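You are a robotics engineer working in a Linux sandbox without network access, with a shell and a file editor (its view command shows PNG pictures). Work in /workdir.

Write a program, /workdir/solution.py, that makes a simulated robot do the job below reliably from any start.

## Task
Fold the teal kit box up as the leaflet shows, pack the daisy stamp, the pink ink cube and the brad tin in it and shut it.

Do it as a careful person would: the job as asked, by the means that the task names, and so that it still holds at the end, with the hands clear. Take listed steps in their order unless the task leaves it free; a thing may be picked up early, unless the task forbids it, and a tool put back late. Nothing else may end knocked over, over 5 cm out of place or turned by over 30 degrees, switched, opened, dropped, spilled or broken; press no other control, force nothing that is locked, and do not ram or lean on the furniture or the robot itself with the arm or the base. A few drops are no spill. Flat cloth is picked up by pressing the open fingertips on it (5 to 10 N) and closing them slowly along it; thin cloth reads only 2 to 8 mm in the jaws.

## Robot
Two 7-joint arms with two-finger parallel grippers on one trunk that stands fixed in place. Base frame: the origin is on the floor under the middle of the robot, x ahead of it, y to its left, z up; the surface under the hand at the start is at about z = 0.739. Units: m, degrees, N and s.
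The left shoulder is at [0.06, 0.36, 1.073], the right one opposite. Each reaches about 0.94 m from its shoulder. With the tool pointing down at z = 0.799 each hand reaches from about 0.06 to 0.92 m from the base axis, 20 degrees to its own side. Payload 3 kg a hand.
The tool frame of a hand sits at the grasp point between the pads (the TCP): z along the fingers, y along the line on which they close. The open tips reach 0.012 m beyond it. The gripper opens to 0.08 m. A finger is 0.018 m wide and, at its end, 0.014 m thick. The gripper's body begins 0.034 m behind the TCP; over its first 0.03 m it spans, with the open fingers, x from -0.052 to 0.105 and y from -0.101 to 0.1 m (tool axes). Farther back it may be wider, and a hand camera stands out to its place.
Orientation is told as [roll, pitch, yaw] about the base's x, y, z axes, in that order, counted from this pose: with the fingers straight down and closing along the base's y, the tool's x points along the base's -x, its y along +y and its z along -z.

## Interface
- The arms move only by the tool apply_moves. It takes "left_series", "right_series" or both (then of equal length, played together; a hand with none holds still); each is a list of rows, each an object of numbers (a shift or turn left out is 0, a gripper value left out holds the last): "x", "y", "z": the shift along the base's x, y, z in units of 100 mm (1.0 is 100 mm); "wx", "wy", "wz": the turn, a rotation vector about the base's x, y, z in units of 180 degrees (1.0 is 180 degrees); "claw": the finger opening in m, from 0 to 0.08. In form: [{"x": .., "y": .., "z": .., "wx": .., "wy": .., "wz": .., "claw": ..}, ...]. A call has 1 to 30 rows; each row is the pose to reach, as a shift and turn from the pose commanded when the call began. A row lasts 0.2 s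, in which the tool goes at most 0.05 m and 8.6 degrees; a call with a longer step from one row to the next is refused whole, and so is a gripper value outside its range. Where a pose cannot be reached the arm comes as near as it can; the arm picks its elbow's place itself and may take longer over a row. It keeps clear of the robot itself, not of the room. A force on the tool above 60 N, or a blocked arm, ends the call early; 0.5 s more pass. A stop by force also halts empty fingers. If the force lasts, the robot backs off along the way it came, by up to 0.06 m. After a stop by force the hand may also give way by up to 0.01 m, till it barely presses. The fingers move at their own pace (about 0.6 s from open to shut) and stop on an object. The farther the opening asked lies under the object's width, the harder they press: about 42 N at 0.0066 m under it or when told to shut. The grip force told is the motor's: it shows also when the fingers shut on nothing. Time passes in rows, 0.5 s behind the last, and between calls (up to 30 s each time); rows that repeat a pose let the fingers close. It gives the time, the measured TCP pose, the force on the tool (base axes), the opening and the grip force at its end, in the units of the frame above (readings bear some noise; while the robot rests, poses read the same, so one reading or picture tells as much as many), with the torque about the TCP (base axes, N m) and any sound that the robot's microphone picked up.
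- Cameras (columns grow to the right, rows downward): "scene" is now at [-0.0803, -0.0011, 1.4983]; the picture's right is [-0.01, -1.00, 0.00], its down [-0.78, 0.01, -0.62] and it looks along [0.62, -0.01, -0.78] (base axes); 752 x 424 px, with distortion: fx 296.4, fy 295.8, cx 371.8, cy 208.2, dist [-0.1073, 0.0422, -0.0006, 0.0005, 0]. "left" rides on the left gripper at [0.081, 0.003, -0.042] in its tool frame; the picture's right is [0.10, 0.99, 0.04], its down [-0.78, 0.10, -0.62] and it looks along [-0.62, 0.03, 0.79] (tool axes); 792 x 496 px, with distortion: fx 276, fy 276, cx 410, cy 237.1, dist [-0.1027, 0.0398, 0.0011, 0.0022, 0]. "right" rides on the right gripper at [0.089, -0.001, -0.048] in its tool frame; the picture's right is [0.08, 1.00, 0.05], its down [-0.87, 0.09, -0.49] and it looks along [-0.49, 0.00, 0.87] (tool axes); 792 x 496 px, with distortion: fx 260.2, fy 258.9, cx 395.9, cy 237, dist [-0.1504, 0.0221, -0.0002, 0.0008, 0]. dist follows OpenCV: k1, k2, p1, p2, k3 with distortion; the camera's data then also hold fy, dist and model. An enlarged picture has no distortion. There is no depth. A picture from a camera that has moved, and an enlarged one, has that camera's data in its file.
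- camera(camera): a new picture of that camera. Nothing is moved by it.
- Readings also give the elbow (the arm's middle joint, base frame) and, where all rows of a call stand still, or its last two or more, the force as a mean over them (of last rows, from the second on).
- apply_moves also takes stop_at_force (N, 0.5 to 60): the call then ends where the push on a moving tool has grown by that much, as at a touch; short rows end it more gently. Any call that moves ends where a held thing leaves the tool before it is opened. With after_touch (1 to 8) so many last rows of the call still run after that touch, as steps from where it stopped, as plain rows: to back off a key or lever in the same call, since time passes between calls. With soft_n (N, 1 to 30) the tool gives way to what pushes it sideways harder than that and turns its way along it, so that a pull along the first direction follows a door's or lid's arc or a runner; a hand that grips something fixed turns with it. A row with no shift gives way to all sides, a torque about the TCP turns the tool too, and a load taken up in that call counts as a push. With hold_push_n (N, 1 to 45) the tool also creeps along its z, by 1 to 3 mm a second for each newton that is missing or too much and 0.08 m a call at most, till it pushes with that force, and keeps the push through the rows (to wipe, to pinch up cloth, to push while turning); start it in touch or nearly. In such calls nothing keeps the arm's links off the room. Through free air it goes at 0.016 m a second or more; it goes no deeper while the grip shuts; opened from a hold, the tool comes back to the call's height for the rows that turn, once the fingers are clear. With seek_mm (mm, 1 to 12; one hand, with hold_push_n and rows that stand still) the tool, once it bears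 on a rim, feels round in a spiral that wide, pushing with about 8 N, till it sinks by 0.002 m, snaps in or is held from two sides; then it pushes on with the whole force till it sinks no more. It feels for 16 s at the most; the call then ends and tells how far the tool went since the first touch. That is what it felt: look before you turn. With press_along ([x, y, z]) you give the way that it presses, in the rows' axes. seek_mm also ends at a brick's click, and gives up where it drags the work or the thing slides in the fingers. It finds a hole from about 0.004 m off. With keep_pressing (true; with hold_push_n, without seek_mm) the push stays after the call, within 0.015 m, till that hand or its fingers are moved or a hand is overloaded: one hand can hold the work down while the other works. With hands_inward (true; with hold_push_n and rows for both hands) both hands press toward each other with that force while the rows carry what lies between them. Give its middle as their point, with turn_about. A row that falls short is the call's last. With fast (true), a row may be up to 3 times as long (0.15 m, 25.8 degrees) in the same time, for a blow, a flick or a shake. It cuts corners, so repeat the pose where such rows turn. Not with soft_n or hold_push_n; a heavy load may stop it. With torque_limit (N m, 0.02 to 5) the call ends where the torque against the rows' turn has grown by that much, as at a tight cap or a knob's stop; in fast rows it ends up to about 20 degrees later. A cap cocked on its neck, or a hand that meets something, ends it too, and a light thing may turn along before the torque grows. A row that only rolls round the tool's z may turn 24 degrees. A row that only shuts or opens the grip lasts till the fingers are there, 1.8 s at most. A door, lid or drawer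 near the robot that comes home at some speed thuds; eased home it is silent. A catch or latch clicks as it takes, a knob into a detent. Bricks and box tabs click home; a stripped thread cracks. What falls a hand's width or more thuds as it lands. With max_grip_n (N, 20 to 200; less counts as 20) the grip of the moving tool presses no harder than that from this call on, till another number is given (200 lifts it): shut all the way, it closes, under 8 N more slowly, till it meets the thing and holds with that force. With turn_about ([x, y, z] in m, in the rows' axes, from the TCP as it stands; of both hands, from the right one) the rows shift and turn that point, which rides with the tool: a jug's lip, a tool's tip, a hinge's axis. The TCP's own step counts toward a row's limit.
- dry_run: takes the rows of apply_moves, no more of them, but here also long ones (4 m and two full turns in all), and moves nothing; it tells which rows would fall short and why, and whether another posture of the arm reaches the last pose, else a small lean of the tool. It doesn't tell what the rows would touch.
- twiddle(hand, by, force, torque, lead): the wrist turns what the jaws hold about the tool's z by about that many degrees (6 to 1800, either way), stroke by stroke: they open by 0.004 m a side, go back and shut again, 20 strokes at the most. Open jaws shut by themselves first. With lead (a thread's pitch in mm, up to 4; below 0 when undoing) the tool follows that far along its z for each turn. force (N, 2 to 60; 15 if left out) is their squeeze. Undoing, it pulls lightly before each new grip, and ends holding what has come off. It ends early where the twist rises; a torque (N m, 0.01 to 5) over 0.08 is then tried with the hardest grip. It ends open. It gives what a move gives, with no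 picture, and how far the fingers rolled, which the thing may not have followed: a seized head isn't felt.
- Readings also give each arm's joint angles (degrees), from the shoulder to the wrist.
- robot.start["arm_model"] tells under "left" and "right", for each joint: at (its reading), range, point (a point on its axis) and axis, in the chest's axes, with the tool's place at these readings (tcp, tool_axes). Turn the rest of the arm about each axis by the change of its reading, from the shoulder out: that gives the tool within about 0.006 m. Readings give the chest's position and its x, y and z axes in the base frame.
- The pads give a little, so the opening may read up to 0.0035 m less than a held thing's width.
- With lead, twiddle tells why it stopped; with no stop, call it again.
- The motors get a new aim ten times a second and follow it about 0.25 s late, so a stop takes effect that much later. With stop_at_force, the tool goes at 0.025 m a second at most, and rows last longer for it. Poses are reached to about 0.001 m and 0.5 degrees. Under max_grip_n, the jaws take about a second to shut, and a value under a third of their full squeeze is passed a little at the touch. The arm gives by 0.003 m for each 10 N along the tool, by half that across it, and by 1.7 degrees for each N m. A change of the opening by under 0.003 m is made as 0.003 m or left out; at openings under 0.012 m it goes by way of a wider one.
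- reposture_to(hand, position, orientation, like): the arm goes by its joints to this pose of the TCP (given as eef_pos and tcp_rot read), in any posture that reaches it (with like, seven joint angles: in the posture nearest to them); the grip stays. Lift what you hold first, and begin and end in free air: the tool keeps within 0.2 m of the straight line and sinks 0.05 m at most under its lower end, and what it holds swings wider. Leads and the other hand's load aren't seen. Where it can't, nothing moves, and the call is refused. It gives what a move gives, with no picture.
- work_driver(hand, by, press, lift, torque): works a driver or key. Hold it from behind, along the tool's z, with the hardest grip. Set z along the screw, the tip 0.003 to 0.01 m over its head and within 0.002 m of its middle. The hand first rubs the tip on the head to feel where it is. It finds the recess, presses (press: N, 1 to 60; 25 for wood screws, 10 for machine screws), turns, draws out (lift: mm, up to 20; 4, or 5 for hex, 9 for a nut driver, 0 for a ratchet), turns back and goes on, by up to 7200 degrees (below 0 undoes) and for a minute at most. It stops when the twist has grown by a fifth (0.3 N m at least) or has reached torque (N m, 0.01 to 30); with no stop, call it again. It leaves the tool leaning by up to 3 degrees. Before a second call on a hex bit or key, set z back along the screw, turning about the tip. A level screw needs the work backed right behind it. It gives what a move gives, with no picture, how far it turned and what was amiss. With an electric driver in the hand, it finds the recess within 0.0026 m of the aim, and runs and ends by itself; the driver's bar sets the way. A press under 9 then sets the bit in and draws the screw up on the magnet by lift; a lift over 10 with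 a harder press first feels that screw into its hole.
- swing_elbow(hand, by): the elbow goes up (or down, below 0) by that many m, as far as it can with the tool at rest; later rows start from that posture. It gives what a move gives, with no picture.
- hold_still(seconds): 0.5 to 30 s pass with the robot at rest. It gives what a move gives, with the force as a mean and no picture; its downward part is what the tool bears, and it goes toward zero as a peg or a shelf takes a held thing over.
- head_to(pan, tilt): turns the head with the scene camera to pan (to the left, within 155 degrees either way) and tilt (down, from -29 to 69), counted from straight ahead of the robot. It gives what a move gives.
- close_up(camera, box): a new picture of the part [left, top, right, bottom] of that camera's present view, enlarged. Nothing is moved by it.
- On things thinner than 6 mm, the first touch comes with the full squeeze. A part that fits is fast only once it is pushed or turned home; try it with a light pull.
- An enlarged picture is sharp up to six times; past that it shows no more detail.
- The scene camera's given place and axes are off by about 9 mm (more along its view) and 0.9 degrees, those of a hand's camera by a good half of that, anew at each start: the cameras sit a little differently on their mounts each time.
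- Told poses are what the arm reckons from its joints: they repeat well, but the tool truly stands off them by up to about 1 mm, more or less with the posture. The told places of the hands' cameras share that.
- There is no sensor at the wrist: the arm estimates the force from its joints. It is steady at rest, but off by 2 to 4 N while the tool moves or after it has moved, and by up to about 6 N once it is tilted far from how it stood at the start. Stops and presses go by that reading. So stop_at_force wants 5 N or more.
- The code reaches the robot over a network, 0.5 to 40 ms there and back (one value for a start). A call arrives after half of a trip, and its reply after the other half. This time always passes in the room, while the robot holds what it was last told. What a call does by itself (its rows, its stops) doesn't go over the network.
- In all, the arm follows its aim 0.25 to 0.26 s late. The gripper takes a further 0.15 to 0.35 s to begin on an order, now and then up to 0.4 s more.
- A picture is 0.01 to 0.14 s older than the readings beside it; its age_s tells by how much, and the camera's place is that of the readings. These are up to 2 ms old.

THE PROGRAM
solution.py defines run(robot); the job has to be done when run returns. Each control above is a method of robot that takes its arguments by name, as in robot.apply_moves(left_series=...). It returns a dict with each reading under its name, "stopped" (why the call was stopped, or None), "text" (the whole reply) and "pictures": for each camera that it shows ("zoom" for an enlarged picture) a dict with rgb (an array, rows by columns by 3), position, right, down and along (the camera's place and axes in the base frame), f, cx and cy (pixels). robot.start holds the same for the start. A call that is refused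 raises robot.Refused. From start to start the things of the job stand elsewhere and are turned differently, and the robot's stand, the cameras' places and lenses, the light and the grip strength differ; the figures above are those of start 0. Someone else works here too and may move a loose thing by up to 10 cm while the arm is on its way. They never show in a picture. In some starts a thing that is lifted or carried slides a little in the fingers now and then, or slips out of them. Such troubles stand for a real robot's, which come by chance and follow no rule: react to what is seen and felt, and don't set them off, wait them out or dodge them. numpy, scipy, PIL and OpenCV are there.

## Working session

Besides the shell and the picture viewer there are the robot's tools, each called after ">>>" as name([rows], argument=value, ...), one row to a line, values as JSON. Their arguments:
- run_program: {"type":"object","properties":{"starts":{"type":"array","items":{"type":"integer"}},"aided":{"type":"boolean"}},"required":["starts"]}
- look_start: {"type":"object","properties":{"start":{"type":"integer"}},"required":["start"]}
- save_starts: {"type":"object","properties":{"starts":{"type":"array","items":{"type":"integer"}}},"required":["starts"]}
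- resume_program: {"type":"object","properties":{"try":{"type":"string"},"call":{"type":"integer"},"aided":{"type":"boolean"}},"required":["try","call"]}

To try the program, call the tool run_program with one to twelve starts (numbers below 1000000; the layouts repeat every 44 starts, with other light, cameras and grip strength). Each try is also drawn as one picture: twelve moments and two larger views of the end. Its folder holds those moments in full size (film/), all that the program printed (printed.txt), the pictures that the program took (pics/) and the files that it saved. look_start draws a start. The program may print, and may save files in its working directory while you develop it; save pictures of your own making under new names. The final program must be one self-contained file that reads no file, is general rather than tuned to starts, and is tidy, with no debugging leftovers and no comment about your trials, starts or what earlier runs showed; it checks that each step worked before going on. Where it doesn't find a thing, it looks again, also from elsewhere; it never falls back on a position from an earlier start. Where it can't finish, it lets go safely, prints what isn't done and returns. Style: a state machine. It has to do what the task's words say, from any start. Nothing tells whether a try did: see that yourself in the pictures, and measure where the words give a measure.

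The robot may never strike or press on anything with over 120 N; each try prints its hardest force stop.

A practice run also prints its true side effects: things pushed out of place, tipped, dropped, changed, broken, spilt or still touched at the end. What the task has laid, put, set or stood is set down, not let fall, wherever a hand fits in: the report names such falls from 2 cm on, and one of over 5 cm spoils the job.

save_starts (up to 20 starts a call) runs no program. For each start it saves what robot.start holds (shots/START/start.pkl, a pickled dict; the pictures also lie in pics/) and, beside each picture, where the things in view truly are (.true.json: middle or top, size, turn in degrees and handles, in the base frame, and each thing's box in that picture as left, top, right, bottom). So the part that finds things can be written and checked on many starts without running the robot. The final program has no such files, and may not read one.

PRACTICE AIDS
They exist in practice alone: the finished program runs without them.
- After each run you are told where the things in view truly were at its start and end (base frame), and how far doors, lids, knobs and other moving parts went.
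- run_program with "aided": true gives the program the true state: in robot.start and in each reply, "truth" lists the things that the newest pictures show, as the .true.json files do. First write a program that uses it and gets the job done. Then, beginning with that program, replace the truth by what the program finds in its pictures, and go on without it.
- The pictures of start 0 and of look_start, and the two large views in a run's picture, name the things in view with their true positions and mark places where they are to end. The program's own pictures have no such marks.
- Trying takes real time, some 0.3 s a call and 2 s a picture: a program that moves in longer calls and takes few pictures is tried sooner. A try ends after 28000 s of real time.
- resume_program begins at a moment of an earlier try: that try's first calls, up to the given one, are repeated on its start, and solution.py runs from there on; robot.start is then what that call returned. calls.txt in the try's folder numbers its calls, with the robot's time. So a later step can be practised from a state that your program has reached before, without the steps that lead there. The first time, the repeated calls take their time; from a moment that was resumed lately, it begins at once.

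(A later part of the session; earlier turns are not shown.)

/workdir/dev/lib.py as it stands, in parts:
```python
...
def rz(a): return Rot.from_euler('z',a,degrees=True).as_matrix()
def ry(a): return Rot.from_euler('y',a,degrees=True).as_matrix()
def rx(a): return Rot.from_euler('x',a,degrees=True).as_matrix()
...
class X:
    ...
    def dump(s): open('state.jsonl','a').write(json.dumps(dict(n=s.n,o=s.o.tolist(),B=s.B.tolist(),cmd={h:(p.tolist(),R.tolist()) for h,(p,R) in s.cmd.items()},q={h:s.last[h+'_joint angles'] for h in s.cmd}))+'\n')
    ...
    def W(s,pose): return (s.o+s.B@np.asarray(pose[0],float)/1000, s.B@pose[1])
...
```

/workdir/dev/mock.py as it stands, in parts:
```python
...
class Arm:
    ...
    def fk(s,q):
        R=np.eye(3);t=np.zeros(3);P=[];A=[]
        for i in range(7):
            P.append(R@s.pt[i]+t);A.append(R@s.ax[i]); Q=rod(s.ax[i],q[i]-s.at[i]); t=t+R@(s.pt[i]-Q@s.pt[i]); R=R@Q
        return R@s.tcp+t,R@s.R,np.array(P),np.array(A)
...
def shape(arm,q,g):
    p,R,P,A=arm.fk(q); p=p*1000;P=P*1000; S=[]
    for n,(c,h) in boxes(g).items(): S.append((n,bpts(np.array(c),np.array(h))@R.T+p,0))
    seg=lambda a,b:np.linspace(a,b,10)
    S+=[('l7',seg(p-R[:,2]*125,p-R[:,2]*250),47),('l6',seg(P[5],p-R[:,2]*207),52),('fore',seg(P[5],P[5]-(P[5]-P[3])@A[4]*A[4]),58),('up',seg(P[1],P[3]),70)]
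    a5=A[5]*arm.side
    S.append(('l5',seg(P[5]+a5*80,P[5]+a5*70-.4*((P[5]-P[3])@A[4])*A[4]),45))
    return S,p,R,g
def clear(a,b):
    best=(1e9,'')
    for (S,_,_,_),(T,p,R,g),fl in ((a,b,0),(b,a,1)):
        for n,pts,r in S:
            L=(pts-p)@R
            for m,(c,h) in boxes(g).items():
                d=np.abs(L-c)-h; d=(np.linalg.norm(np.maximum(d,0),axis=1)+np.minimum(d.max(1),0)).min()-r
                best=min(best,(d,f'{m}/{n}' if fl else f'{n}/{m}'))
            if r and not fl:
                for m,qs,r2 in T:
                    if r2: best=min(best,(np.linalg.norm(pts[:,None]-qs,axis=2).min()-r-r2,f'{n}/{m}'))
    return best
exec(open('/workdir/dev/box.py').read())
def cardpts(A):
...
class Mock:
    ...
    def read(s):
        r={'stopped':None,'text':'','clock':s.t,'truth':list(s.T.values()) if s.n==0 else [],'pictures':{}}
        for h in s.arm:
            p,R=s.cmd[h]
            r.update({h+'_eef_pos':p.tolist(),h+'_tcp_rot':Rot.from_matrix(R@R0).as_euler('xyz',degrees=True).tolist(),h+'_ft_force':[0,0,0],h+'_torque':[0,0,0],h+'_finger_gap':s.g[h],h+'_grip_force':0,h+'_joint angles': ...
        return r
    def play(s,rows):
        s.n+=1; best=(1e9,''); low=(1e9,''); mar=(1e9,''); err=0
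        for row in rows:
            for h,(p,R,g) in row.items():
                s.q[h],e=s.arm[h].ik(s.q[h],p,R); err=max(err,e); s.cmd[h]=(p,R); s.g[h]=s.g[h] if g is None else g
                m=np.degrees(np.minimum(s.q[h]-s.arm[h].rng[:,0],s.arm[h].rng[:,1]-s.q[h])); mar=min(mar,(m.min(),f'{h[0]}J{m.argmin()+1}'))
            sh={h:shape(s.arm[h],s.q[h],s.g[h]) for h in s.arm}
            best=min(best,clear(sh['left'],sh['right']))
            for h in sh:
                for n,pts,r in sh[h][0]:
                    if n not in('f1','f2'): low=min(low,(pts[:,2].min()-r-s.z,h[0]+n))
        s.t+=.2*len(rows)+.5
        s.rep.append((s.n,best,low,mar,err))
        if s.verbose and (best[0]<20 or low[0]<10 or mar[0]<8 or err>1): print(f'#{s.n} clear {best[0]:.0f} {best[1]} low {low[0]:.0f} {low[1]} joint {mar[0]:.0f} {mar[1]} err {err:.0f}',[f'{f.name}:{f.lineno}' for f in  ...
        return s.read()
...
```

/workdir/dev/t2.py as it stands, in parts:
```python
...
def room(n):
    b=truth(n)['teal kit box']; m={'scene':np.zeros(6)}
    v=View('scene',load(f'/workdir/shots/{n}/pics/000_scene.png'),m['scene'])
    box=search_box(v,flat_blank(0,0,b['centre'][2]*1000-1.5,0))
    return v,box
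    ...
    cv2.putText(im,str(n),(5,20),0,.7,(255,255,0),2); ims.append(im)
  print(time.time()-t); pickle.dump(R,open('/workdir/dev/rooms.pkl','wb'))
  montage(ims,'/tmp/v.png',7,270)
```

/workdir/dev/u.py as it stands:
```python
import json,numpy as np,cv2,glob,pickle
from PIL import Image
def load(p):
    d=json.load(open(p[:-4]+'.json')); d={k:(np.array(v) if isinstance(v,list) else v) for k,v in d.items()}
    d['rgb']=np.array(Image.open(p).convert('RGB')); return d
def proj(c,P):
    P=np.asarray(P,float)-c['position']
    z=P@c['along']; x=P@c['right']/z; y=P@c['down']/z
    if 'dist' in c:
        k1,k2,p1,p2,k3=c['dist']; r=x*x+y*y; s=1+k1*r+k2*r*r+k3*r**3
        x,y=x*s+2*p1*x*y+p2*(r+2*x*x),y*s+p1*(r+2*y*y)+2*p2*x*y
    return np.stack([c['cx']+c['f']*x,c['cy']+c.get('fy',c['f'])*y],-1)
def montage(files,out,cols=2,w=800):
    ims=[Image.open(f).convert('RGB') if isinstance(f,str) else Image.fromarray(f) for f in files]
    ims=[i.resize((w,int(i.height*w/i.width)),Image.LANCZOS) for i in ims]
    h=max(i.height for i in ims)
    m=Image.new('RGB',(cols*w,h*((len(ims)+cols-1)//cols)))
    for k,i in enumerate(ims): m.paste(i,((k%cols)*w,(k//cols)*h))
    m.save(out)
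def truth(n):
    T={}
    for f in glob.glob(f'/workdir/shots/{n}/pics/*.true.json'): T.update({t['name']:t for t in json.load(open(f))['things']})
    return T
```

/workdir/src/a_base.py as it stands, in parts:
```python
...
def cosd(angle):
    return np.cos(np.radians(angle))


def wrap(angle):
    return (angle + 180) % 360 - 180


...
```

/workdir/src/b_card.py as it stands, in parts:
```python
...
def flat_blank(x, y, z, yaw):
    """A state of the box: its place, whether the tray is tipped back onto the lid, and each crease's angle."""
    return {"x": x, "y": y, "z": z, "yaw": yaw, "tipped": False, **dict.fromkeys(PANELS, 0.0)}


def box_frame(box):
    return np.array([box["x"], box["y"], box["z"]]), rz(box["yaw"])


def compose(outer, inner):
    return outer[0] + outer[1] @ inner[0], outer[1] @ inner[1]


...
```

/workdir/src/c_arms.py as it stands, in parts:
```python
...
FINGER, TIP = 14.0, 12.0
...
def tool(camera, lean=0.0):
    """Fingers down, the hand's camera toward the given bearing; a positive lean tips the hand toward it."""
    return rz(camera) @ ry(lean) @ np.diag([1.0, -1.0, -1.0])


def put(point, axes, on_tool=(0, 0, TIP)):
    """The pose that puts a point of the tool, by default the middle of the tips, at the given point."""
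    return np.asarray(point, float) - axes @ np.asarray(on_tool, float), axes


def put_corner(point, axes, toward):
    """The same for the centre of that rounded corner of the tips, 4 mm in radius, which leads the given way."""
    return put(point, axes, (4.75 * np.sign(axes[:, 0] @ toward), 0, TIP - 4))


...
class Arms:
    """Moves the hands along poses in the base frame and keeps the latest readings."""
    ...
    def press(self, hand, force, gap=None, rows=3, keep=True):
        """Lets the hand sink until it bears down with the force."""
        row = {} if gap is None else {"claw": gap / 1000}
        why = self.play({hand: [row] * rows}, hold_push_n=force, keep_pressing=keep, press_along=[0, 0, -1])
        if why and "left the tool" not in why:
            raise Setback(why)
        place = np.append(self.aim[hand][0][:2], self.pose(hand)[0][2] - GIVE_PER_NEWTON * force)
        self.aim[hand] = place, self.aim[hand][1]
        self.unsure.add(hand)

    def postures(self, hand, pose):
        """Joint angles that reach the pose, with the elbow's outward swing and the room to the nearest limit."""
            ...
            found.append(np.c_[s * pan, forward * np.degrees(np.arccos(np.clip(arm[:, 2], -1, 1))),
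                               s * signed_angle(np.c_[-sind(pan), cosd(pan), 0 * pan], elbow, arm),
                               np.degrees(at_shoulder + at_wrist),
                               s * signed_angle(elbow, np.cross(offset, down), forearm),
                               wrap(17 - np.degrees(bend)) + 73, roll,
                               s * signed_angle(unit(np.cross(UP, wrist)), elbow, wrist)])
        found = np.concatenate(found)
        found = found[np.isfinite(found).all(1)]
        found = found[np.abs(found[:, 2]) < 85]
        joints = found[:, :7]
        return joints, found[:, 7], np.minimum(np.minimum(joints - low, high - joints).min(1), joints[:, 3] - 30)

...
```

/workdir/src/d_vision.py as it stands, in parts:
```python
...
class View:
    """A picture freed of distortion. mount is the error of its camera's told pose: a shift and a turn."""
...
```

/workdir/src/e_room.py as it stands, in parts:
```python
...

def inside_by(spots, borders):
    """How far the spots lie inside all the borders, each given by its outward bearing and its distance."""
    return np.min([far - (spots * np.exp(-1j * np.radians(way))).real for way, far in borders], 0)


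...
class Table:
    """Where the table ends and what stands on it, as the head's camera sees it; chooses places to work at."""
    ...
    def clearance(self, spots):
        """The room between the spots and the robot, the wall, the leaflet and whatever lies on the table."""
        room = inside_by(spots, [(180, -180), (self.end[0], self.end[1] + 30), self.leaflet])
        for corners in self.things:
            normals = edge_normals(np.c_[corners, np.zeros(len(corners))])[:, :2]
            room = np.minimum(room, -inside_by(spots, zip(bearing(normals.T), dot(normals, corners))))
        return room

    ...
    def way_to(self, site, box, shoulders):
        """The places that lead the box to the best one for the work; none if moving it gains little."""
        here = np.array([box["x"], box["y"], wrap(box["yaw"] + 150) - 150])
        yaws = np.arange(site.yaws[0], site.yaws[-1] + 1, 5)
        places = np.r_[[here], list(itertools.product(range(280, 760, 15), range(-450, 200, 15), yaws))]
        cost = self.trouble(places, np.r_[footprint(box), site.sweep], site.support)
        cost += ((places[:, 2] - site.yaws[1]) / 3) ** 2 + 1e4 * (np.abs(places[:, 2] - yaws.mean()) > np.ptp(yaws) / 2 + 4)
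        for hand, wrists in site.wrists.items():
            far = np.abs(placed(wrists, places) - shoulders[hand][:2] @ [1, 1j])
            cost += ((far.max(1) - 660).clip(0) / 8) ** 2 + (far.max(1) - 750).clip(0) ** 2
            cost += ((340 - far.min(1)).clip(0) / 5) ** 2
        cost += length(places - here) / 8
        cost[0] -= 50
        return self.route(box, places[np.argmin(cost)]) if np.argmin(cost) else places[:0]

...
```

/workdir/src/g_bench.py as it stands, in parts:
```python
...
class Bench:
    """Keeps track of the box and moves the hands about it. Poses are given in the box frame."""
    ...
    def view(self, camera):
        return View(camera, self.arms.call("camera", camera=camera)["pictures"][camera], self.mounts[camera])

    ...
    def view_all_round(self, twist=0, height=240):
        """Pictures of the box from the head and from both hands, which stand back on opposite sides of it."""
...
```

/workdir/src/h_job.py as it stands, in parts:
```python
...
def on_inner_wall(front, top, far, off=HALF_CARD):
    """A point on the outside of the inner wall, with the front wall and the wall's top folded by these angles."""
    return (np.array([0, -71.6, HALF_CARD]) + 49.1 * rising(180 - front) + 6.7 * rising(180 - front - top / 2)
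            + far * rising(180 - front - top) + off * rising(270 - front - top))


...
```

```bash
cd /workdir && cat > dev/hook.py <<'E'


# ---- dev hook
import pickle, base64, traceback, time
SH={'right side':'RS','left side':'LS','right front ear':'RFE','left front ear':'LFE','right back ear':'RBE','left back ear':'LBE','front':'FW','top':'WT','inner':'IW','back':'BW','lid':'LID','right wing':'RW','left wing':'LW','flap':'FL'}
TN={**{k:k for k in SH},'front':'front wall','top':'wall top','inner':'inner wall','back':'back wall','right wing':'right lid wing','left wing':'left lid wing','flap':'lid flap'}
class Quit(BaseException): pass
def say(*a,f='log.txt'): open(f,'a').write(' '.join(str(x) for x in a)+'\n')
def fv(v,d=1): return '('+','.join(f'{x:.{d}f}' for x in v)+')'
class Spy:
    def __init__(s,r):
        s._r=r; s.start=r.start; s.Refused=r.Refused; s.n=0; s.T={}; s.A={}; s.job=None; s.bx=''; s.take(r.start); s.k=0
    def take(s,r):
        for t in r.get('truth') or []: s.T[t['name']]=t
    def true(s):
        b=s.T.get('teal kit box')
        if not b: return None
        B=flat_blank(b['centre'][0]*1000,b['centre'][1]*1000,s.job.box['z'],b['yaw'])
        for k in SH:
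            if 'teal kit box '+TN[k] in s.T: B[k]=s.T['teal kit box '+TN[k]]['now']
        if b['tilt']>4:
            B['tipped']=True; d=rz(B['yaw'])@[0,71.6*(1-cosd(b['tilt'])),0]; B['x']-=d[0]; B['y']-=d[1]
        return B
    def err(s):
        B=s.true(); b=s.job.box
        return np.r_[(rz(-b['yaw'])@[B['x']-b['x'],B['y']-b['y'],0])[:2],wrap(B['yaw']-b['yaw'])]
    def __getattr__(s,name):
        f=getattr(s._r,name)
        def call(**k):
            r=f(**k); s.n+=1; s.take(r)
            if name in('camera','close_up') or not s.job: return r
            st=[x for x in traceback.extract_stack() if x.name in vars(Job) or x.name in ('look_round','slide_blank','survey')]
            hs=[h for h in SIDE if h+'_series' in k or k.get('hand')==h] or [h for h in SIDE if r[h+'_eef_pos'][2]<.9]
            o,B=box_frame(s.job.box); tb=s.true(); a=bx=''
            if tb:
                A={v:round(tb[k]) for k,v in SH.items()}; a=' '.join(f'{k}={v}' for k,v in A.items() if abs(s.A.get(k,0)-v)>1)
                s.A.update({k:v for k,v in A.items() if abs(s.A.get(k,0)-v)>1}); bx='box'+fv(s.err(),0).replace('-0','0')+(f" t{s.T['teal kit box']['tilt']}" if s.T['teal kit box']['tilt'] else '')
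                if bx==s.bx: bx=''
                else: s.bx=bx
            snd=[l[:150] for l in r['text'].split('\n') if any(w in l for w in ('heard','short'))]
            say(s.n,f'{st[-1].name[:6]}:{st[-1].lineno}' if st else '',name[:4] if name!='apply_moves' else 'P' if 'hold_push_n' in k else '',
                *[h[0].upper()+fv(B.T@(np.array(r[h+'_eef_pos'])*1000-o))+'F'+fv(B.T@r[h+'_ft_force'],0)+f"g{r[h+'_finger_gap']*1000:.0f}" for h in hs],'|',a,bx,(r['stopped'] or '')[:100],snd or '',f='trace.txt')
            return r
        return call
_run,_states,_init,_survey,_glance,_all=run,states,Bench.__init__,Bench.survey,Bench.glance,Bench.view_all_round
_View=View.__init__
def _view(s,camera,picture,mount): _View(s,camera,picture,mount); s.picture={**picture,'rgb':cv2.imencode('.png',np.asarray(picture['rgb'],np.uint8))[1]}
View.__init__=_view
def keep(tag,job,views,**k):
    spy.k+=1; pickle.dump(dict(pics=[(v.camera,v.picture) for v in views],mounts=job.mounts,box=dict(job.box),true=spy.true(),T=spy.T,**k),open(f'{tag}_{spy.n:03d}.pkl','wb'))
def init(s,robot):
    _init(s,robot); spy.job=s
    if BLOB:
        d=pickle.loads(base64.b64decode(BLOB)); spy.n=d.pop('n'); s.arms.aim=d.pop('aim'); t=d.pop('table')
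        s.table=Table.__new__(Table); vars(s.table).update(t); vars(s).update(d); s.overview=s.view('scene')
def report(s,tag,creases=()):
    B=spy.true(); b=s.box
    say(f'#{spy.n}',tag,fv([b[k] for k in PLACE],0) if tag!='glance' else '','err'+fv(spy.err()) if B else '',*[f"{SH[k]}={b[k]:.0f}"+(f"/{B[k]:.0f}" if B else '') for k in SH if k in creases or B and tag!='glance' and abs(B[k]-b[k])>6],f='log.txt' if tag!='glance' or B and np.abs(spy.err()).max()>2.5 else 'trace.txt')
    if B and OPT.get('cheat') and tag!='glance':
        if np.abs(spy.err()).max()>4 or B['tipped']!=b['tipped']: say('  CHEAT place'); b.update({k:B[k] for k in PLACE+('tipped',)})
        for k in SH:
            if abs(B[k]-b[k])>6: say('  CHEAT',k); b[k]=B[k]
def survey(s,*creases):
    spy.creases=creases
    try: _survey(s,*creases)
    except Setback as e:
        say('survey failed',e)
        if not OPT.get('cheat') or 'made out' not in str(e): raise
    report(s,'survey',creases)
def allround(s,*a):
    V=_all(s,*a); keep('cal' if a else 'sv',s,V,creases=vars(spy).get('creases',())); return V
_bview=Bench.view
def bview(s,camera): spy.view=_bview(s,camera); return spy.view
def glance(s,hand):
    b=dict(s.box)
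    try: _glance(s,hand)
    finally: keep('gl',s,[spy.view],before=b)
    report(s,'glance')
Bench.__init__,Bench.survey,Bench.glance,Bench.view_all_round,Bench.view=init,survey,glance,allround,bview
def states(job):
    def wrapd(name,action):
        def f():
            if name==OPT.get('until'): raise Quit()
            say(f"#{spy.n} {job.arms.reading['clock']:.0f}s == {name}"); say('==',name,f='trace.txt')
            if job.table:
                d={k:v for k,v in vars(job).items() if k not in('arms','overview')}
                d.update(n=spy.n,aim=job.arms.aim,table={k:v for k,v in vars(job.table).items() if k not in('view','grid','rgb','off_blank')})
                say(f'{spy.n}|{name}|'+base64.b64encode(pickle.dumps(d)).decode(),f='states.txt')
            try: return action()
            except Setback as e:
                say(f'#{spy.n} SETBACK',e,[f'{x.name}:{x.lineno}' for x in traceback.extract_tb(e.__traceback__)][1:4])
                if OPT.get('strict'): raise Quit()
                raise
        return f
    return {n:s._replace(action=wrapd(n,s.action)) for n,s in _states(job).items()}
def run(robot):
    global spy
    spy=Spy(robot)
    try: _run(spy)
    except Quit: pass
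    except Exception: say(traceback.format_exc())
    B=spy.true(); say(f"#{spy.n} END {spy.job.arms.reading['clock']:.0f}s",*([f'{v}={B[k]:.0f}' for k,v in SH.items()] if B else []))
E
cat > dev/mock2.py <<'E'
"""ideal-perception dry run of the real program: python3 dev/mock2.py [plan] N..."""
import sys; sys.path.insert(0,'/workdir/dev')
import mock as M, numpy as np, pickle, glob, traceback
from u import truth
G={}; exec(compile(''.join(open(f).read() for f in sorted(glob.glob('/workdir/src/*.py'))),'solution','exec'),G)
ROOMS=pickle.load(open('/workdir/dev/rooms.pkl','rb')); PLAN='plan' in sys.argv
def ik(s,q,p,R,n=6):
    q=q.copy(); mid=s.rng.mean(1); half=(s.rng[:,1]-s.rng[:,0])/2
    for i in range(n):
        p1,R1,P,A=s.fk(q); e=np.r_[p-p1,.3*M.Rot.from_matrix(R@R1.T).as_rotvec()]
        if np.linalg.norm(e)<2e-4: break
        J=np.r_[np.cross(A,p1-P).T,.3*A.T]; Ji=J.T@np.linalg.inv(J@J.T+1e-4*np.eye(6))
        d=Ji@e+(np.eye(7)-Ji@J)@(-.1*((q-mid)/half)**31)*(i<2); q=np.clip(q+d*min(1,.4/np.abs(d).max()),s.rng[:,0],s.rng[:,1])
    return q,np.linalg.norm(e)*1000
M.Arm.ik=ik
class Mock(M.Mock):
    def play(s,rows):
        s.n+=1; W=s.worst; where='>'.join(f'{f.name[:9]}:{f.lineno}' for f in traceback.extract_stack() if f.filename=='solution' and (f.name in vars(G['Job']) or f.name in vars(G['Bench'])) and f.name!='go')
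        def note(k,v,t): W[k]=min(W.get(k,(1e9,'')),(round(float(v)),t+' '+where))
        for i,row in enumerate(rows):
            for h,(p,R,g) in row.items():
                s.cmd[h]=(p,R); s.g[h]=s.g[h] if g is None else max(g,.003)
                if PLAN: continue
                s.q[h],e=s.arm[h].ik(s.q[h],p,R); note('err',-e,h)
                m=np.degrees(np.minimum(s.q[h]-s.arm[h].rng[:,0],s.arm[h].rng[:,1]-s.q[h])); note('joint',m.min(),f'{h[0]}J{m.argmin()+1}')
            if PLAN or (len(rows)-1-i)%5: continue
            sh={h:M.shape(s.arm[h],s.q[h],s.g[h]) for h in s.arm}
            if np.linalg.norm(sh['left'][1]-sh['right'][1])<380: note('clear',*M.clear(sh['left'],sh['right']))
            for h in sh:
                for n,pts,r in sh[h][0]:
                    if n not in('f1','f2'): note('low',pts[:,2].min()-r-s.z,h[0]+n)
                    note('wall',G['inside_by'](pts[:,:2]@[1,1j],[s.room['end']]).min()-r+45,h[0]+n)
                    lo=pts[pts[:,2]-r<s.z+250]
                    if len(lo): note('leaf',(G['inside_by'](lo[:,:2]@[1,1j],[s.room['leaflet']])+.25*(lo[:,2]-s.z)).min()-r,h[0]+n)
        s.t+=.2*len(rows)+.5
        return s.read()
    def apply_moves(s,**k):
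        r=M.Mock.apply_moves(s,**k)
        if 'hold_push_n' in k:
            for h in s.arm:
                if h+'_series' in k: r[h+'_ft_force']=[0,0,k['hold_push_n']]; r[h+'_eef_pos'][2]-=.003; s.cmd[h]=(s.cmd[h][0]-[0,0,.003+.00033*k['hold_push_n']],s.cmd[h][1]); r['text']='heard: click, click'
        return r
    def reposture_to(s,hand,position,orientation,like):
        R=M.Rot.from_euler('xyz',orientation,degrees=True).as_matrix()@M.R0; s.q[hand]=np.radians(like); s.t+=2
        return s.play([{hand:(np.array(position),R,None)}])
LIM=dict(err=-1,joint=6,clear=14,low=10,wall=15,leaf=10)
for n in [int(a) for a in sys.argv[1:] if a.isdigit()]:
    m=Mock(n); m.room=ROOMS[n]; job=G['Job'](m); job.box=dict(m.room['box']); T=job.table=G['Table'].__new__(G['Table']); vars(T).update(m.room); T.things=[T.board]
    job.glance=lambda h:None; job.close_up=job.view=lambda *a:None; job.survey=lambda *a:job.view_all_round()
    out=[]; way=T.way_to
    def way_to(site,box,sh):
        P=way(site,box,sh); p=P[-1] if len(P) else np.array([box[k] for k in('x','y','yaw')]); pl=G['placed']; fp=G['footprint'](box)
        t=f"({p[0]:.0f},{p[1]:.0f},{p[2]:.0f})"; r=max(np.abs(pl(w,p)-sh[h][:2]@[1,1j]).max() for h,w in site.wrists.items())
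        c=T.clearance(pl(np.r_[fp,site.sweep],p)).min(); su=G['inside_by'](pl(site.support,p),[T.front,T.end]).min(); pc=T.clearance(pl(fp,P[2:])).min() if len(P)>2 else 99
        t+=f'r{r:.0f}'*int(r>735)+f'c{c:.0f}'*int(c<18)+f's{su:.0f}'*int(su<10)+f'p{pc:.0f}'*int(pc<8)
        if not out or out[-1].split(')')[0]!=t.split(')')[0]: out.append(t)
        return P
    T.way_to=way_to; bad=[]
    for name,st in G['states'](job).items():
        if 'find' in name or 'pack' in name: continue
        m.worst={}
        try: st.action(); job.survey()
        except G['Setback'] as e: bad.append(f'   {name} SETBACK {e}')
        bad+=[f'   {name}: {k} {v[0]} {v[1]}' for k,v in m.worst.items() if v[0]<LIM[k]]
    print(n,*out,'' if PLAN else f'calls {m.n} t {m.t:.0f}'); [print(b) for b in bad]
E
time python3 dev/mock2.py plan $(seq 0 39)
```

```text
0 (415,-60,-100) (400,-60,-175) (430,-60,-150) (370,-60,-105) (430,-60,-180) 
1 (415,-60,-100) (430,-60,-175) (445,-60,-150) (370,-75,-105) (445,-75,-180) 
2 (415,-45,-100) (415,-60,-175) (415,-60,-150) (370,-60,-105) (385,-75,-180) 
3 (415,-60,-100) (430,-135,-175) (430,-135,-150) (370,-75,-105) (385,-75,-180) 
4 (415,-60,-100) (400,-75,-175) (400,-75,-150) (370,-75,-105) (385,-75,-180) 
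5 (445,-90,-95) (400,-105,-175) (415,-105,-150) (370,-75,-105) (415,-75,-180) 
6 (460,-150,-80) (460,-195,-175) (460,-195,-150) (355,-90,-105) (460,-120,-180) 
7 (436,-4,-105) (445,0,-175) (445,0,-150) (370,-30,-105) (400,-30,-180) 
8 (415,-75,-100) (415,-75,-175) (415,-75,-150) (370,-75,-105) (430,-75,-180) 
9 (430,-120,-100) (400,-120,-175) (400,-120,-150) (340,-105,-105) (385,-105,-180) 
10 (505,-120,-80) (511,-127,-87)r744 (520,-165,-175) (535,-165,-150) (445,-15,-115) (535,-60,-180) 
11 (460,-180,-80) (475,-180,-175) (475,-180,-150) (385,-60,-105) (505,-60,-180) 
12 (475,-210,-70) (415,-225,-175) (445,-225,-150) (340,-120,-105) (445,-135,-180) 
13 (460,-270,-70) (460,-255,-175) (460,-255,-150) (295,-75,-100) (385,-75,-180) 
14 (424,-107,-111) (415,-105,-175) (415,-105,-150) (325,-105,-105) (385,-105,-180) 
15 (415,-75,-95) (385,-105,-175) (385,-105,-150) (355,-90,-105) (385,-90,-180) 
16 (445,-90,-90) (385,-120,-175) (385,-120,-150) (355,-90,-105) (385,-90,-180) 
17 (415,-45,-100) (415,-90,-175) (415,-90,-150) (370,-75,-105) (400,-45,-180) 
18 (460,-120,-90) (460,-135,-175) (460,-135,-150) (370,-75,-105) (415,-75,-180) 
19 (430,-120,-90) (400,-165,-175) (400,-165,-150) (340,-105,-105) (385,-105,-180) 
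20 (460,-135,-85) (445,-135,-175) (445,-135,-150) (340,-105,-105) (415,-75,-180) 
21 (430,-180,-70) (415,-210,-175) (415,-210,-150) (340,-105,-105) (385,-120,-180) 
22 (445,-255,-70) (385,-300,-175) (415,-300,-150) (370,-165,-100) (400,-180,-180) 
23 (430,-240,-70) (428,-245,-74) (415,-270,-175) (415,-270,-150) (385,-150,-100) (400,-165,-180) 
24 (430,-30,-100) (415,-45,-100) (415,-45,-175) (415,-45,-150) (370,-45,-105) (400,-45,-180) 
25 (430,-30,-100) (415,-45,-175) (415,-45,-150) (370,-45,-105) (400,-45,-180) 
26 (430,-90,-95) (445,-105,-90) (415,-135,-175) (415,-135,-150) (355,-90,-105) (415,-90,-180) 
27 (430,-30,-100) (415,-45,-100) (415,-45,-175) (415,-45,-150) (370,-45,-105) (400,-45,-180) 
28 (445,-240,-70) (445,-240,-175) (445,-240,-150) (355,-135,-110) (385,-120,-180) 
29 (445,-135,-80) (445,-210,-175) (445,-210,-150) (340,-105,-105) (385,-105,-180) 
30 (445,-150,-90) (445,-195,-175) (445,-195,-150) (340,-120,-105) (430,-150,-180) 
31 (430,-60,-95) (430,-60,-175) (445,-60,-150) (370,-60,-105) (445,-60,-180) 
32 (520,-150,-85)r756s9 (550,-150,-175) (565,-120,-150) (460,-150,-95)r757 (565,-60,-175) 
33 (430,-270,-70) (430,-270,-175) (430,-270,-150) (310,-120,-115) (385,-120,-180) 
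34 (475,-150,-85) (445,-165,-175) (445,-165,-150) (355,-90,-105) (415,-105,-180) 
35 (460,-105,-95) (460,-180,-175) (460,-180,-150) (355,-90,-105) (430,-90,-180) 
36 (520,-135,-85)r748 (535,-165,-175) (550,-165,-150) (445,-90,-105) (550,-75,-180) 
37 (415,-60,-100) (385,-105,-175) (385,-105,-150) (355,-90,-105) (385,-90,-180) 
38 (475,-150,-85) (445,-150,-175) (445,-150,-150) (355,-90,-105) (415,-90,-180) 
39 (415,-60,-100) (414,-62,-104) (415,-60,-175) (415,-60,-150) (370,-75,-105) (415,-75,-180) 
real	0m44.348s
user	1m15.083s
sys	0m4.597s
```

```bash
cd /workdir && export OMP_NUM_THREADS=1 OPENBLAS_NUM_THREADS=1; (time python3 dev/mock2.py 0 22 > /tmp/a.txt 2>&1 &  python3 dev/mock2.py 32 33 > /tmp/b.txt 2>&1; wait); cat /tmp/a.txt /tmp/b.txt | cut -c1-170
```

```text
0 (415,-60,-100) (400,-60,-175) (430,-60,-150) (370,-60,-105) (430,-60,-180) calls 303 t 637
   raise the left side: err -23 right raise_sid:994>crease:977>hold:792
   raise the left side: joint 0 rJ1 raise_sid:994>crease:977>hold:791>approach:764
   raise the left side: clear 12 blk/blk raise_sid:994>crease:985
   raise the right side: err -40 left raise_sid:994>crease:977>hold:791>approach:764
   raise the right side: joint 0 lJ1 raise_sid:994>crease:977>hold:791>approach:764
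   raise the right side: clear -1 l7/l5 raise_sid:994>crease:985
   turn the left ears in: joint 0 lJ1 turn_ears:1013>rise:778
   turn the right ears in: err -21 right turn_ears:1014>approach:764
   turn the right ears in: joint -1 rJ4 turn_ears:1014>approach:763
   lock the front wall: err -53 right lock_fron:1053>view_all_:808>rise:778
   lock the front wall: joint 0 rJ1 lock_fron:1053>view_all_:808>rise:778
   lock the front wall: clear -17 l6/l5 lock_fron:1071
   raise the back wall: err -24 right raise_bac:1094>pinch:885>approach:764
   raise the back wall: joint 0 rJ1 raise_bac:1094>pinch:885>approach:764
   raise the back wall: clear -49 blk/l6 raise_bac:1094>pinch:885>approach:764
   fold the flap: clear 13 body/blk fold_flap:1110>crease:982
   set the tray upright: clear -15 blk/body view_all_:812
22 (445,-255,-70) (385,-300,-175) (415,-300,-150) (370,-165,-100) (400,-180,-180) calls 313 t 654
   raise the left side: joint 2 rJ4 raise_sid:993>slide_bla:868>approach:764
   raise the left side: clear -24 l7/l5 raise_sid:994>crease:985
   raise the right side: clear 12 blk/blk raise_sid:994>crease:985
   turn the left ears in: clear -7 l6/l5 turn_ears:1018
   turn the right ears in: err -150 right turn_ears:1016
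   turn the right ears in: joint 0 rJ7 turn_ears:1014>approach:764
   lock the front wall: err -132 right lock_fron:1053>view_all_:808>rise:778
   lock the front wall: joint 0 lJ7 lock_fron:1071
   lock the front wall: clear -30 l7/l5 lock_fron:1070
   raise the back wall: clear -86 l6/l5 raise_bac:1101>tilt_tray:1090
   fold the flap: leaf -6 rbody fold_flap:1110>crease:984
   fold the flap: clear 13 body/blk fold_flap:1110>crease:982
   set the tray upright: clear -15 blk/body view_all_:812
32 (520,-150,-85)r756s9 (550,-150,-175) (565,-120,-150) (460,-150,-95)r757 (565,-60,-175) calls 303 t 639
   raise the left side: clear 0 l5/body raise_sid:993>slide_bla:868>approach:764
   raise the right side: clear 12 blk/blk raise_sid:994>crease:985
   turn the left ears in: clear 7 l6/l5 turn_ears:1018
   turn the right ears in: err -41 right turn_ears:1016
   turn the right ears in: joint 0 rJ7 turn_ears:1014>approach:764
   turn the right ears in: clear -16 l5/l5 turn_ears:1026
   lock the front wall: err -21 left lock_fron:1074
   lock the front wall: joint 0 lJ1 lock_fron:1056>feel:782
   lock the front wall: clear 1 body/blk lock_fron:1070
   raise the back wall: clear -53 body/l7 raise_bac:1100>steer:880
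   fold the flap: clear -4 l6/l5 fold_flap:1110>crease:977>hold:791>approach:764
   set the tray upright: clear -49 blk/l6 set_uprig:1118>unpinch:894
33 (430,-270,-70) (430,-270,-175) (430,-270,-150) (310,-120,-115) (385,-120,-180) calls 326 t 681
   raise the left side: clear -18 l7/l5 raise_sid:994>crease:985
   raise the right side: clear 12 blk/blk raise_sid:994>crease:985
   turn the left ears in: clear -7 l6/l5 turn_ears:1018
   turn the right ears in: err -48 right turn_ears:1018
   turn the right ears in: joint 0 rJ1 turn_ears:1018
   lock the front wall: err -63 right lock_fron:1052>unpinch:894
   lock the front wall: joint 0 rJ1 lock_fron:1051>steer:880
   lock the front wall: clear -40 l7/l5 lock_fron:1070
   raise the back wall: clear -67 l5/l5 raise_bac:1101>tilt_tray:1090
   fold the left wing: err -22 right fold_wing:1107>crease:977>hold:792
   fold the left wing: joint 0 rJ1 fold_wing:1107>crease:977>hold:792
   set the tray upright: err -68 right set_uprig:1115>tilt_tray:1090
   set the tray upright: joint 0 rJ1 set_uprig:1115>tilt_tray:1090
   set the tray upright: clear -15 blk/body view_all_:812
   shut the lid: joint 0 lJ1 shut:1126>hold:792
real	0m8.040s
user	0m7.375s
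sys	0m0.522s
```

```bash
cd /workdir && export OMP_NUM_THREADS=1 OPENBLAS_NUM_THREADS=1; cat > dev/t3.py <<'E'
import sys; sys.argv=sys.argv[:1]; exec(open('/workdir/dev/mock2.py').read()); globals().update({k:v for k,v in G.items() if k[0]!='_'})
m=Mock(0); A=Arms(m)
def sh(h,pose,sw,g):
    q,s,room=A.postures(h,pose)
    k=np.abs(s-sw)<3
    if not k.any(): return None,-99
    i=np.where(k,room,-999).argmax(); return M.shape(m.arm[h],np.radians(q[i]),g/1000),room[i]
def table(name,L,R,gl,gr,places,sws=(0,10,20,30,40,50)):
    print(name)
    for pl in places:
        F=(np.array([pl[0],pl[1],740.]),rz(pl[2])); o=[]
        for sw in sws:
            (a,ra),(b,rb)=sh('left',compose(F,L),sw,gl),sh('right',compose(F,R),sw,gr)
            if a and b:
                a=([s for s in a[0]],*a[1:]); c=M.clear(a,b); o.append(f'{c[0]:4.0f} {c[1]:9s}{ra:3.0f},{rb:3.0f}')
            else: o.append(f'{"-":14s}{ra:3.0f},{rb:3.0f}')
        print(' ',pl,'|'.join(o))
def finger(point, lean=0.0, aside=0.0, inside=False,X=47):
    axes = rx(lean) @ tool(0, aside); edge = (-17 if inside else 31) * np.sign(axes[1, 1])
    return put(np.add(point, (X, 0, 0)), axes, (5 * (aside > 0), edge, TIP))
def fork(s,e,angle):
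    axes = ry(s * np.interp(angle, [0, 70, 140], [8, 5, -4])) @ rz(s * e * angle)
    return compose((np.array([s * 86.5, e * 68.2, HALF_CARD]), axes),(np.array([0, e * 30, 38 ]), tool(90 - 90 * s - 90 * s * e)))
PA=[(415,-60,-100),(445,-255,-70),(520,-150,-85)]; PF=[(400,-60,-175),(400,-280,-175),(550,-150,-175)]
E
cat > /tmp/q.py <<'E'
exec(open('/workdir/dev/t3.py').read())
table('right side top',put_corner((-25,0,7),tool(180,10),-UP),put_corner((62,0,31),tool(0,18),(-1,0,0)),60,0,PA)
table('left side top',put_corner((-62,0,31),tool(180,18),(1,0,0)),put_corner((25,0,7),tool(0,10),-UP),0,60,PA)
table('RF fork0',put_corner((-55,195,7),tool(180,12),-UP),fork(1,-1,0),40,36,PA)
table('LB fork125',fork(-1,1,125),put_corner((55,195,7),tool(0,12),-UP),6,40,PA)
table('RB slide',put_corner((-55,195,7),tool(180,12),-UP),put((74,115,24),tool(-90)),40,30,PA)
H=put_corner((0,69,54),tool(90,6),-UP)
table('f90',finger(on_inner_wall(90,50,36),3),H,34,72,PF)
table('flat',finger(on_inner_wall(90,95,37),15,15),H,34,72,PF)
E
python3 /tmp/q.py
```

```text
right side top
  (415, -60, -100)   13 blk/blk   46, 17|  -2 l7/l5     44, 28|  13 blk/blk   46, 27|   5 l6/fore   48, 18|   4 l7/l5     47, 10|  13 blk/blk   38, 27
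  (445, -255, -70)   -2 l7/l5     49, 29|  -6 l7/l5     48, 27|  12 blk/blk   46, 26|  12 blk/blk   41, 28|  12 blk/blk   36, 30|  12 blk/blk   29, 31
  (520, -150, -85)   -2 l7/l5     53, 39|  11 l7/l5     52, 37|  12 blk/blk   50, 35|  12 blk/blk   45, 37|  12 blk/blk   39, 39|  12 blk/blk   32, 40
left side top
  (415, -60, -100)  -58 l5/l5     41, 33|  13 blk/blk   38, 31|  13 blk/blk   37, 33|  13 blk/blk   40, 34|   1 l6/fore   42,  2|  -8 l6/l5     41, -6
  (445, -255, -70)  -22 l6/l5     44, 26|  -8 l6/l5     44, 23|  12 blk/blk   50, 26|  12 blk/blk   48, 28|  12 blk/blk   42, 29|  11 fore/l6  -14, 30
  (520, -150, -85)  -41 l5/l5     52, 40|  -6 l5/l5     47, 38|  13 blk/blk   48, 40|  13 blk/blk   51, 42|  13 blk/blk   43, 44|  13 blk/blk   36, 42
RF fork0
  (415, -60, -100)   76 l5/fore   50, 21|  37 l5/l5     50, 21|-              47,-99| 149 l5/body   43, 16| 152 body/cam  37, 15| 152 body/cam  31, 15
  (445, -255, -70)  152 body/cam  43,  8| 152 body/cam  43, 11| 152 body/cam  41, 14| 152 body/cam  37, 16| 152 body/cam  32, 16| 152 body/cam  27, 17
  (520, -150, -85)  138 l5/fore   33,  8| 147 l5/body   33, 18| 151 l5/body   31, 22| 152 body/cam  28, 24| 152 body/cam  24, 24| 152 body/cam  21, 25
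LB fork125
  (415, -60, -100)   -8 l6/l5     51, 54|   8 l6/l5     52, 49|  29 body/body 53, 53|  29 body/body 54, 52|  29 body/body 50, 45|  29 body/body 40, 37
  (445, -255, -70)  -17 l7/l5     52, 59| -20 l7/l5     51, 59| -15 l7/l5     49, 55|  -6 l6/l5     45, 50|   4 l6/l5     39, 43|  12 l6/l5     32, 36
  (520, -150, -85)  -18 l7/l5     53, 50| -11 l6/l5     52, 49|  -1 l6/l5     50, 47|  12 l6/l5     45, 42|  24 l6/l5     40, 37|  29 body/body 33, 30
RB slide
  (415, -60, -100)   11 l5/l6     50, 39|  17 body/body 50, 40|  17 body/body 47, 42|  17 body/body 43, 43|  17 body/body 37, 40|  17 body/body 31, 37
  (445, -255, -70)   17 body/body 43, 43|  17 body/body 43, 45|  17 body/body 41, 46|  17 body/body 37, 48|  17 body/body 32, 49|  17 body/body 27, 41
  (520, -150, -85)   17 body/body 33, 59|  17 body/body 33, 60|  17 body/body 31, 58|  17 body/body 28, 52|  17 body/body 24, 46|  17 body/body 21, 39
f90
  (400, -60, -175)    6 l6/l5     26, 22|   7 body/blk  28, 22|   7 body/blk  30, 25|   7 body/blk  25, 26|   7 body/blk  19, 27|   7 body/blk  16, 28
  (400, -280, -175)  -38 l6/l5     55, 12|   7 body/blk  44, 11|   7 body/blk  34, 14|   7 body/blk  26, 16|   7 body/blk  20, 17|   7 body/blk  16, 17
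  (550, -150, -175)   -7 l6/l5     61, 41|   7 body/blk  61, 40|   7 body/blk  52, 42|   7 body/blk  44, 44|   7 body/blk  38, 45|   7 body/blk  33, 44
flat
  (400, -60, -175)   15 body/blk  17, 22|  15 body/blk  15, 22|  15 body/blk   8, 25|  15 body/blk  -0, 26|  15 body/blk  -9, 27|  15 body/blk -17, 28
  (400, -280, -175)   15 body/blk  17, 12|  15 body/blk   2, 11|  -4 fore/l5   -6, 14|  15 body/blk -10, 16|  15 body/blk -15, 17|  15 body/blk -23, 17
  (550, -150, -175)   15 body/blk  37, 41|  15 body/blk  24, 40|  15 body/blk  14, 42|  15 body/blk  10, 44|  15 body/blk  -8, 45|  15 body/blk   9, 44
```

```bash
cd /workdir && export OMP_NUM_THREADS=1 OPENBLAS_NUM_THREADS=1; sed -i 's/found = found\[np.abs(found\[:, 2\]) < 85\]/found = found[(np.abs(found[:, [2, 4]]) < 100).all(1)]/' src/c_arms.py; python3 - <<'E'
p='/workdir/dev/mock.py'; s=open(p).read()
s=s.replace("def clear(a,b):","def clear(a,b,links=None):").replace("        for n,pts,r in S:\n            L=(pts-p)@R","        for n,pts,r in S:\n            if links is not None and bool(r)!=links: continue\n            L=(pts-p)@R")
open(p,'w').write(s)
p='/workdir/dev/t3.py'; s=open(p).read()
s=s.replace("c=M.clear(a,b)","c=M.clear(a,b,True)").replace("sws=(0,10,20,30,40,50)","sws=(15,25,35,45)")
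open(p,'w').write(s)
E
cat > /tmp/q.py <<'E'
exec(open('/workdir/dev/t3.py').read())
PA=[(450,-60,-110),(450,-60,-90),(445,-255,-70),(520,-150,-85)]
table('right side top',put_corner((-25,0,7),tool(180,12),-UP),put_corner((62,0,31),tool(0,18),(-1,0,0)),60,0,PA)
table('left side top',put_corner((-62,0,31),tool(180,18),(1,0,0)),put_corner((25,0,7),tool(0,12),-UP),0,60,PA)
table('LB fork125 lean16',fork(-1,1,125),put_corner((65,195,7),tool(0,16),-UP),6,40,PA)
table('RB fork125 lean16',put_corner((-65,195,7),tool(180,16),-UP),fork(1,1,125),40,6,PA)
H=put_corner((0,73.5,54),tool(90,10),-UP)
def finger(point, lean=0.0, aside=0.0, inside=False,X=-52):
    axes = rx(lean) @ tool(180, aside); edge = (-17 if inside else 31) * np.sign(axes[1, 1])
    return put(np.add(point, (X, 0, 0)), axes, (5 * (aside > 0), edge, TIP))
PF+=[(430,-150,-150),(430,-150,-195)]
table('f90',finger(on_inner_wall(90,50,36),3),H,34,72,PF)
table('flat',finger(on_inner_wall(90,95,37),15,15),H,34,72,PF)
E
python3 /tmp/q.py
```

```text
right side top
  (450, -60, -110)   44 l7/blk    50, 31|-              52,-99|  44 l7/blk    49, 31|  44 l7/blk    41, 31
  (450, -60, -90)   31 l6/l5     46, 29|  43 l7/blk    50, 30|  43 l7/blk    49, 33|  44 l7/blk    42, 33
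  (445, -255, -70)    8 l7/l5     48, 26|  43 l7/blk    44, 27|  43 l7/blk    39, 29|  43 l7/blk    32, 30
  (520, -150, -85)   31 l6/l5     52, 35|  43 l7/blk    47, 36|  43 l7/blk    42, 39|  43 l7/blk    35, 40
left side top
  (450, -60, -110)   44 blk/l7    45, 36|  44 blk/l7    46, 38|  44 blk/l7    48, 38|-              45,-99
  (450, -60, -90)   44 blk/l7    38, 35|  43 blk/l7    41, 38|  43 blk/l7    44, 39|  43 blk/l7    44, 40
  (445, -255, -70)   43 blk/l7    47, 24|  43 blk/l7    50, 27|  43 blk/l7    45, 29|  43 blk/l7    39, 30
  (520, -150, -85)   43 blk/l7    46, 38|  43 blk/l7    51, 41|  43 blk/l7    47, 43|  43 blk/l7    39, 44
LB fork125 lean16
  (450, -60, -110)   62 body/l7   60, 45|  62 body/l7   56, 50|  62 body/l7   50, 49|  62 body/l7   43, 41
  (450, -60, -90)   21 l6/l5     55, 55|  43 l6/l5     56, 51|  61 body/l7   52, 45|  61 body/l7   45, 38
  (445, -255, -70)    2 l7/l5     50, 57|   9 l6/l5     47, 53|  16 l6/l5     42, 46|  24 l6/l5     36, 39
  (520, -150, -85)   12 l6/l5     51, 49|  20 l6/l5     48, 45|  33 l6/l5     43, 40|  45 l6/l5     37, 34
RB fork125 lean16
  (450, -60, -110)   19 l5/l6     41, 37|  29 l5/l6     38, 39|  40 l5/l6     34, 40|  50 l5/l6     29, 41
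  (450, -60, -90)   38 l5/l6     49, 42|  62 l7/body   46, 44|  62 l7/body   40, 45|  62 l7/body   34, 45
  (445, -255, -70)   62 l7/body   44, 34|  62 l7/body   41, 36|  62 l7/body   36, 37|  62 l7/body   31, 37
  (520, -150, -85)   58 l5/l6     35, 49|  62 l7/body   33, 50|  62 l7/body   29, 51|  62 l7/body   24, 45
f90
  (400, -60, -175)   30 body/l7   40, 22|  30 body/l7   42, 24|  30 body/l7   43, 26|  30 body/l7   44, 27
  (400, -280, -175)   30 body/l7   57, 12|  30 body/l7   53, 15|  30 body/l7   48, 16|  30 body/l7   42, 17
  (550, -150, -175)   30 body/l7   56, 40|  30 body/l7   52, 42|  30 body/l7   47, 44|  30 body/l7   41, 45
  (430, -150, -150)   30 body/l7   50, 27|  30 body/l7   51, 29|  30 body/l7   52, 30|  30 body/l7   48, 32
  (430, -150, -195)   30 body/l7   64, 17|  30 body/l7   59, 19|  30 body/l7   53, 20|  30 body/l7   46, 21
flat
  (400, -60, -175)   49 body/l7   44, 22|  49 body/l7   43, 24|  50 body/l7   45, 26|  50 body/l7   46, 27
  (400, -280, -175)   49 body/l7   53, 12|  49 body/l7   49, 15|  49 body/l7   44, 16|  49 body/l7   37, 17
  (550, -150, -175)   49 body/l7   50, 40|  49 body/l7   46, 42|  49 body/l7   41, 44|  49 body/l7   35, 45
  (430, -150, -150)   49 body/l7   48, 27|  49 body/l7   48, 29|  49 body/l7   50, 30|  49 body/l7   44, 32
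  (430, -150, -195)   49 body/l7   49, 17|  49 body/l7   52, 19|  50 body/l7   47, 20|  50 body/l7   40, 21
```

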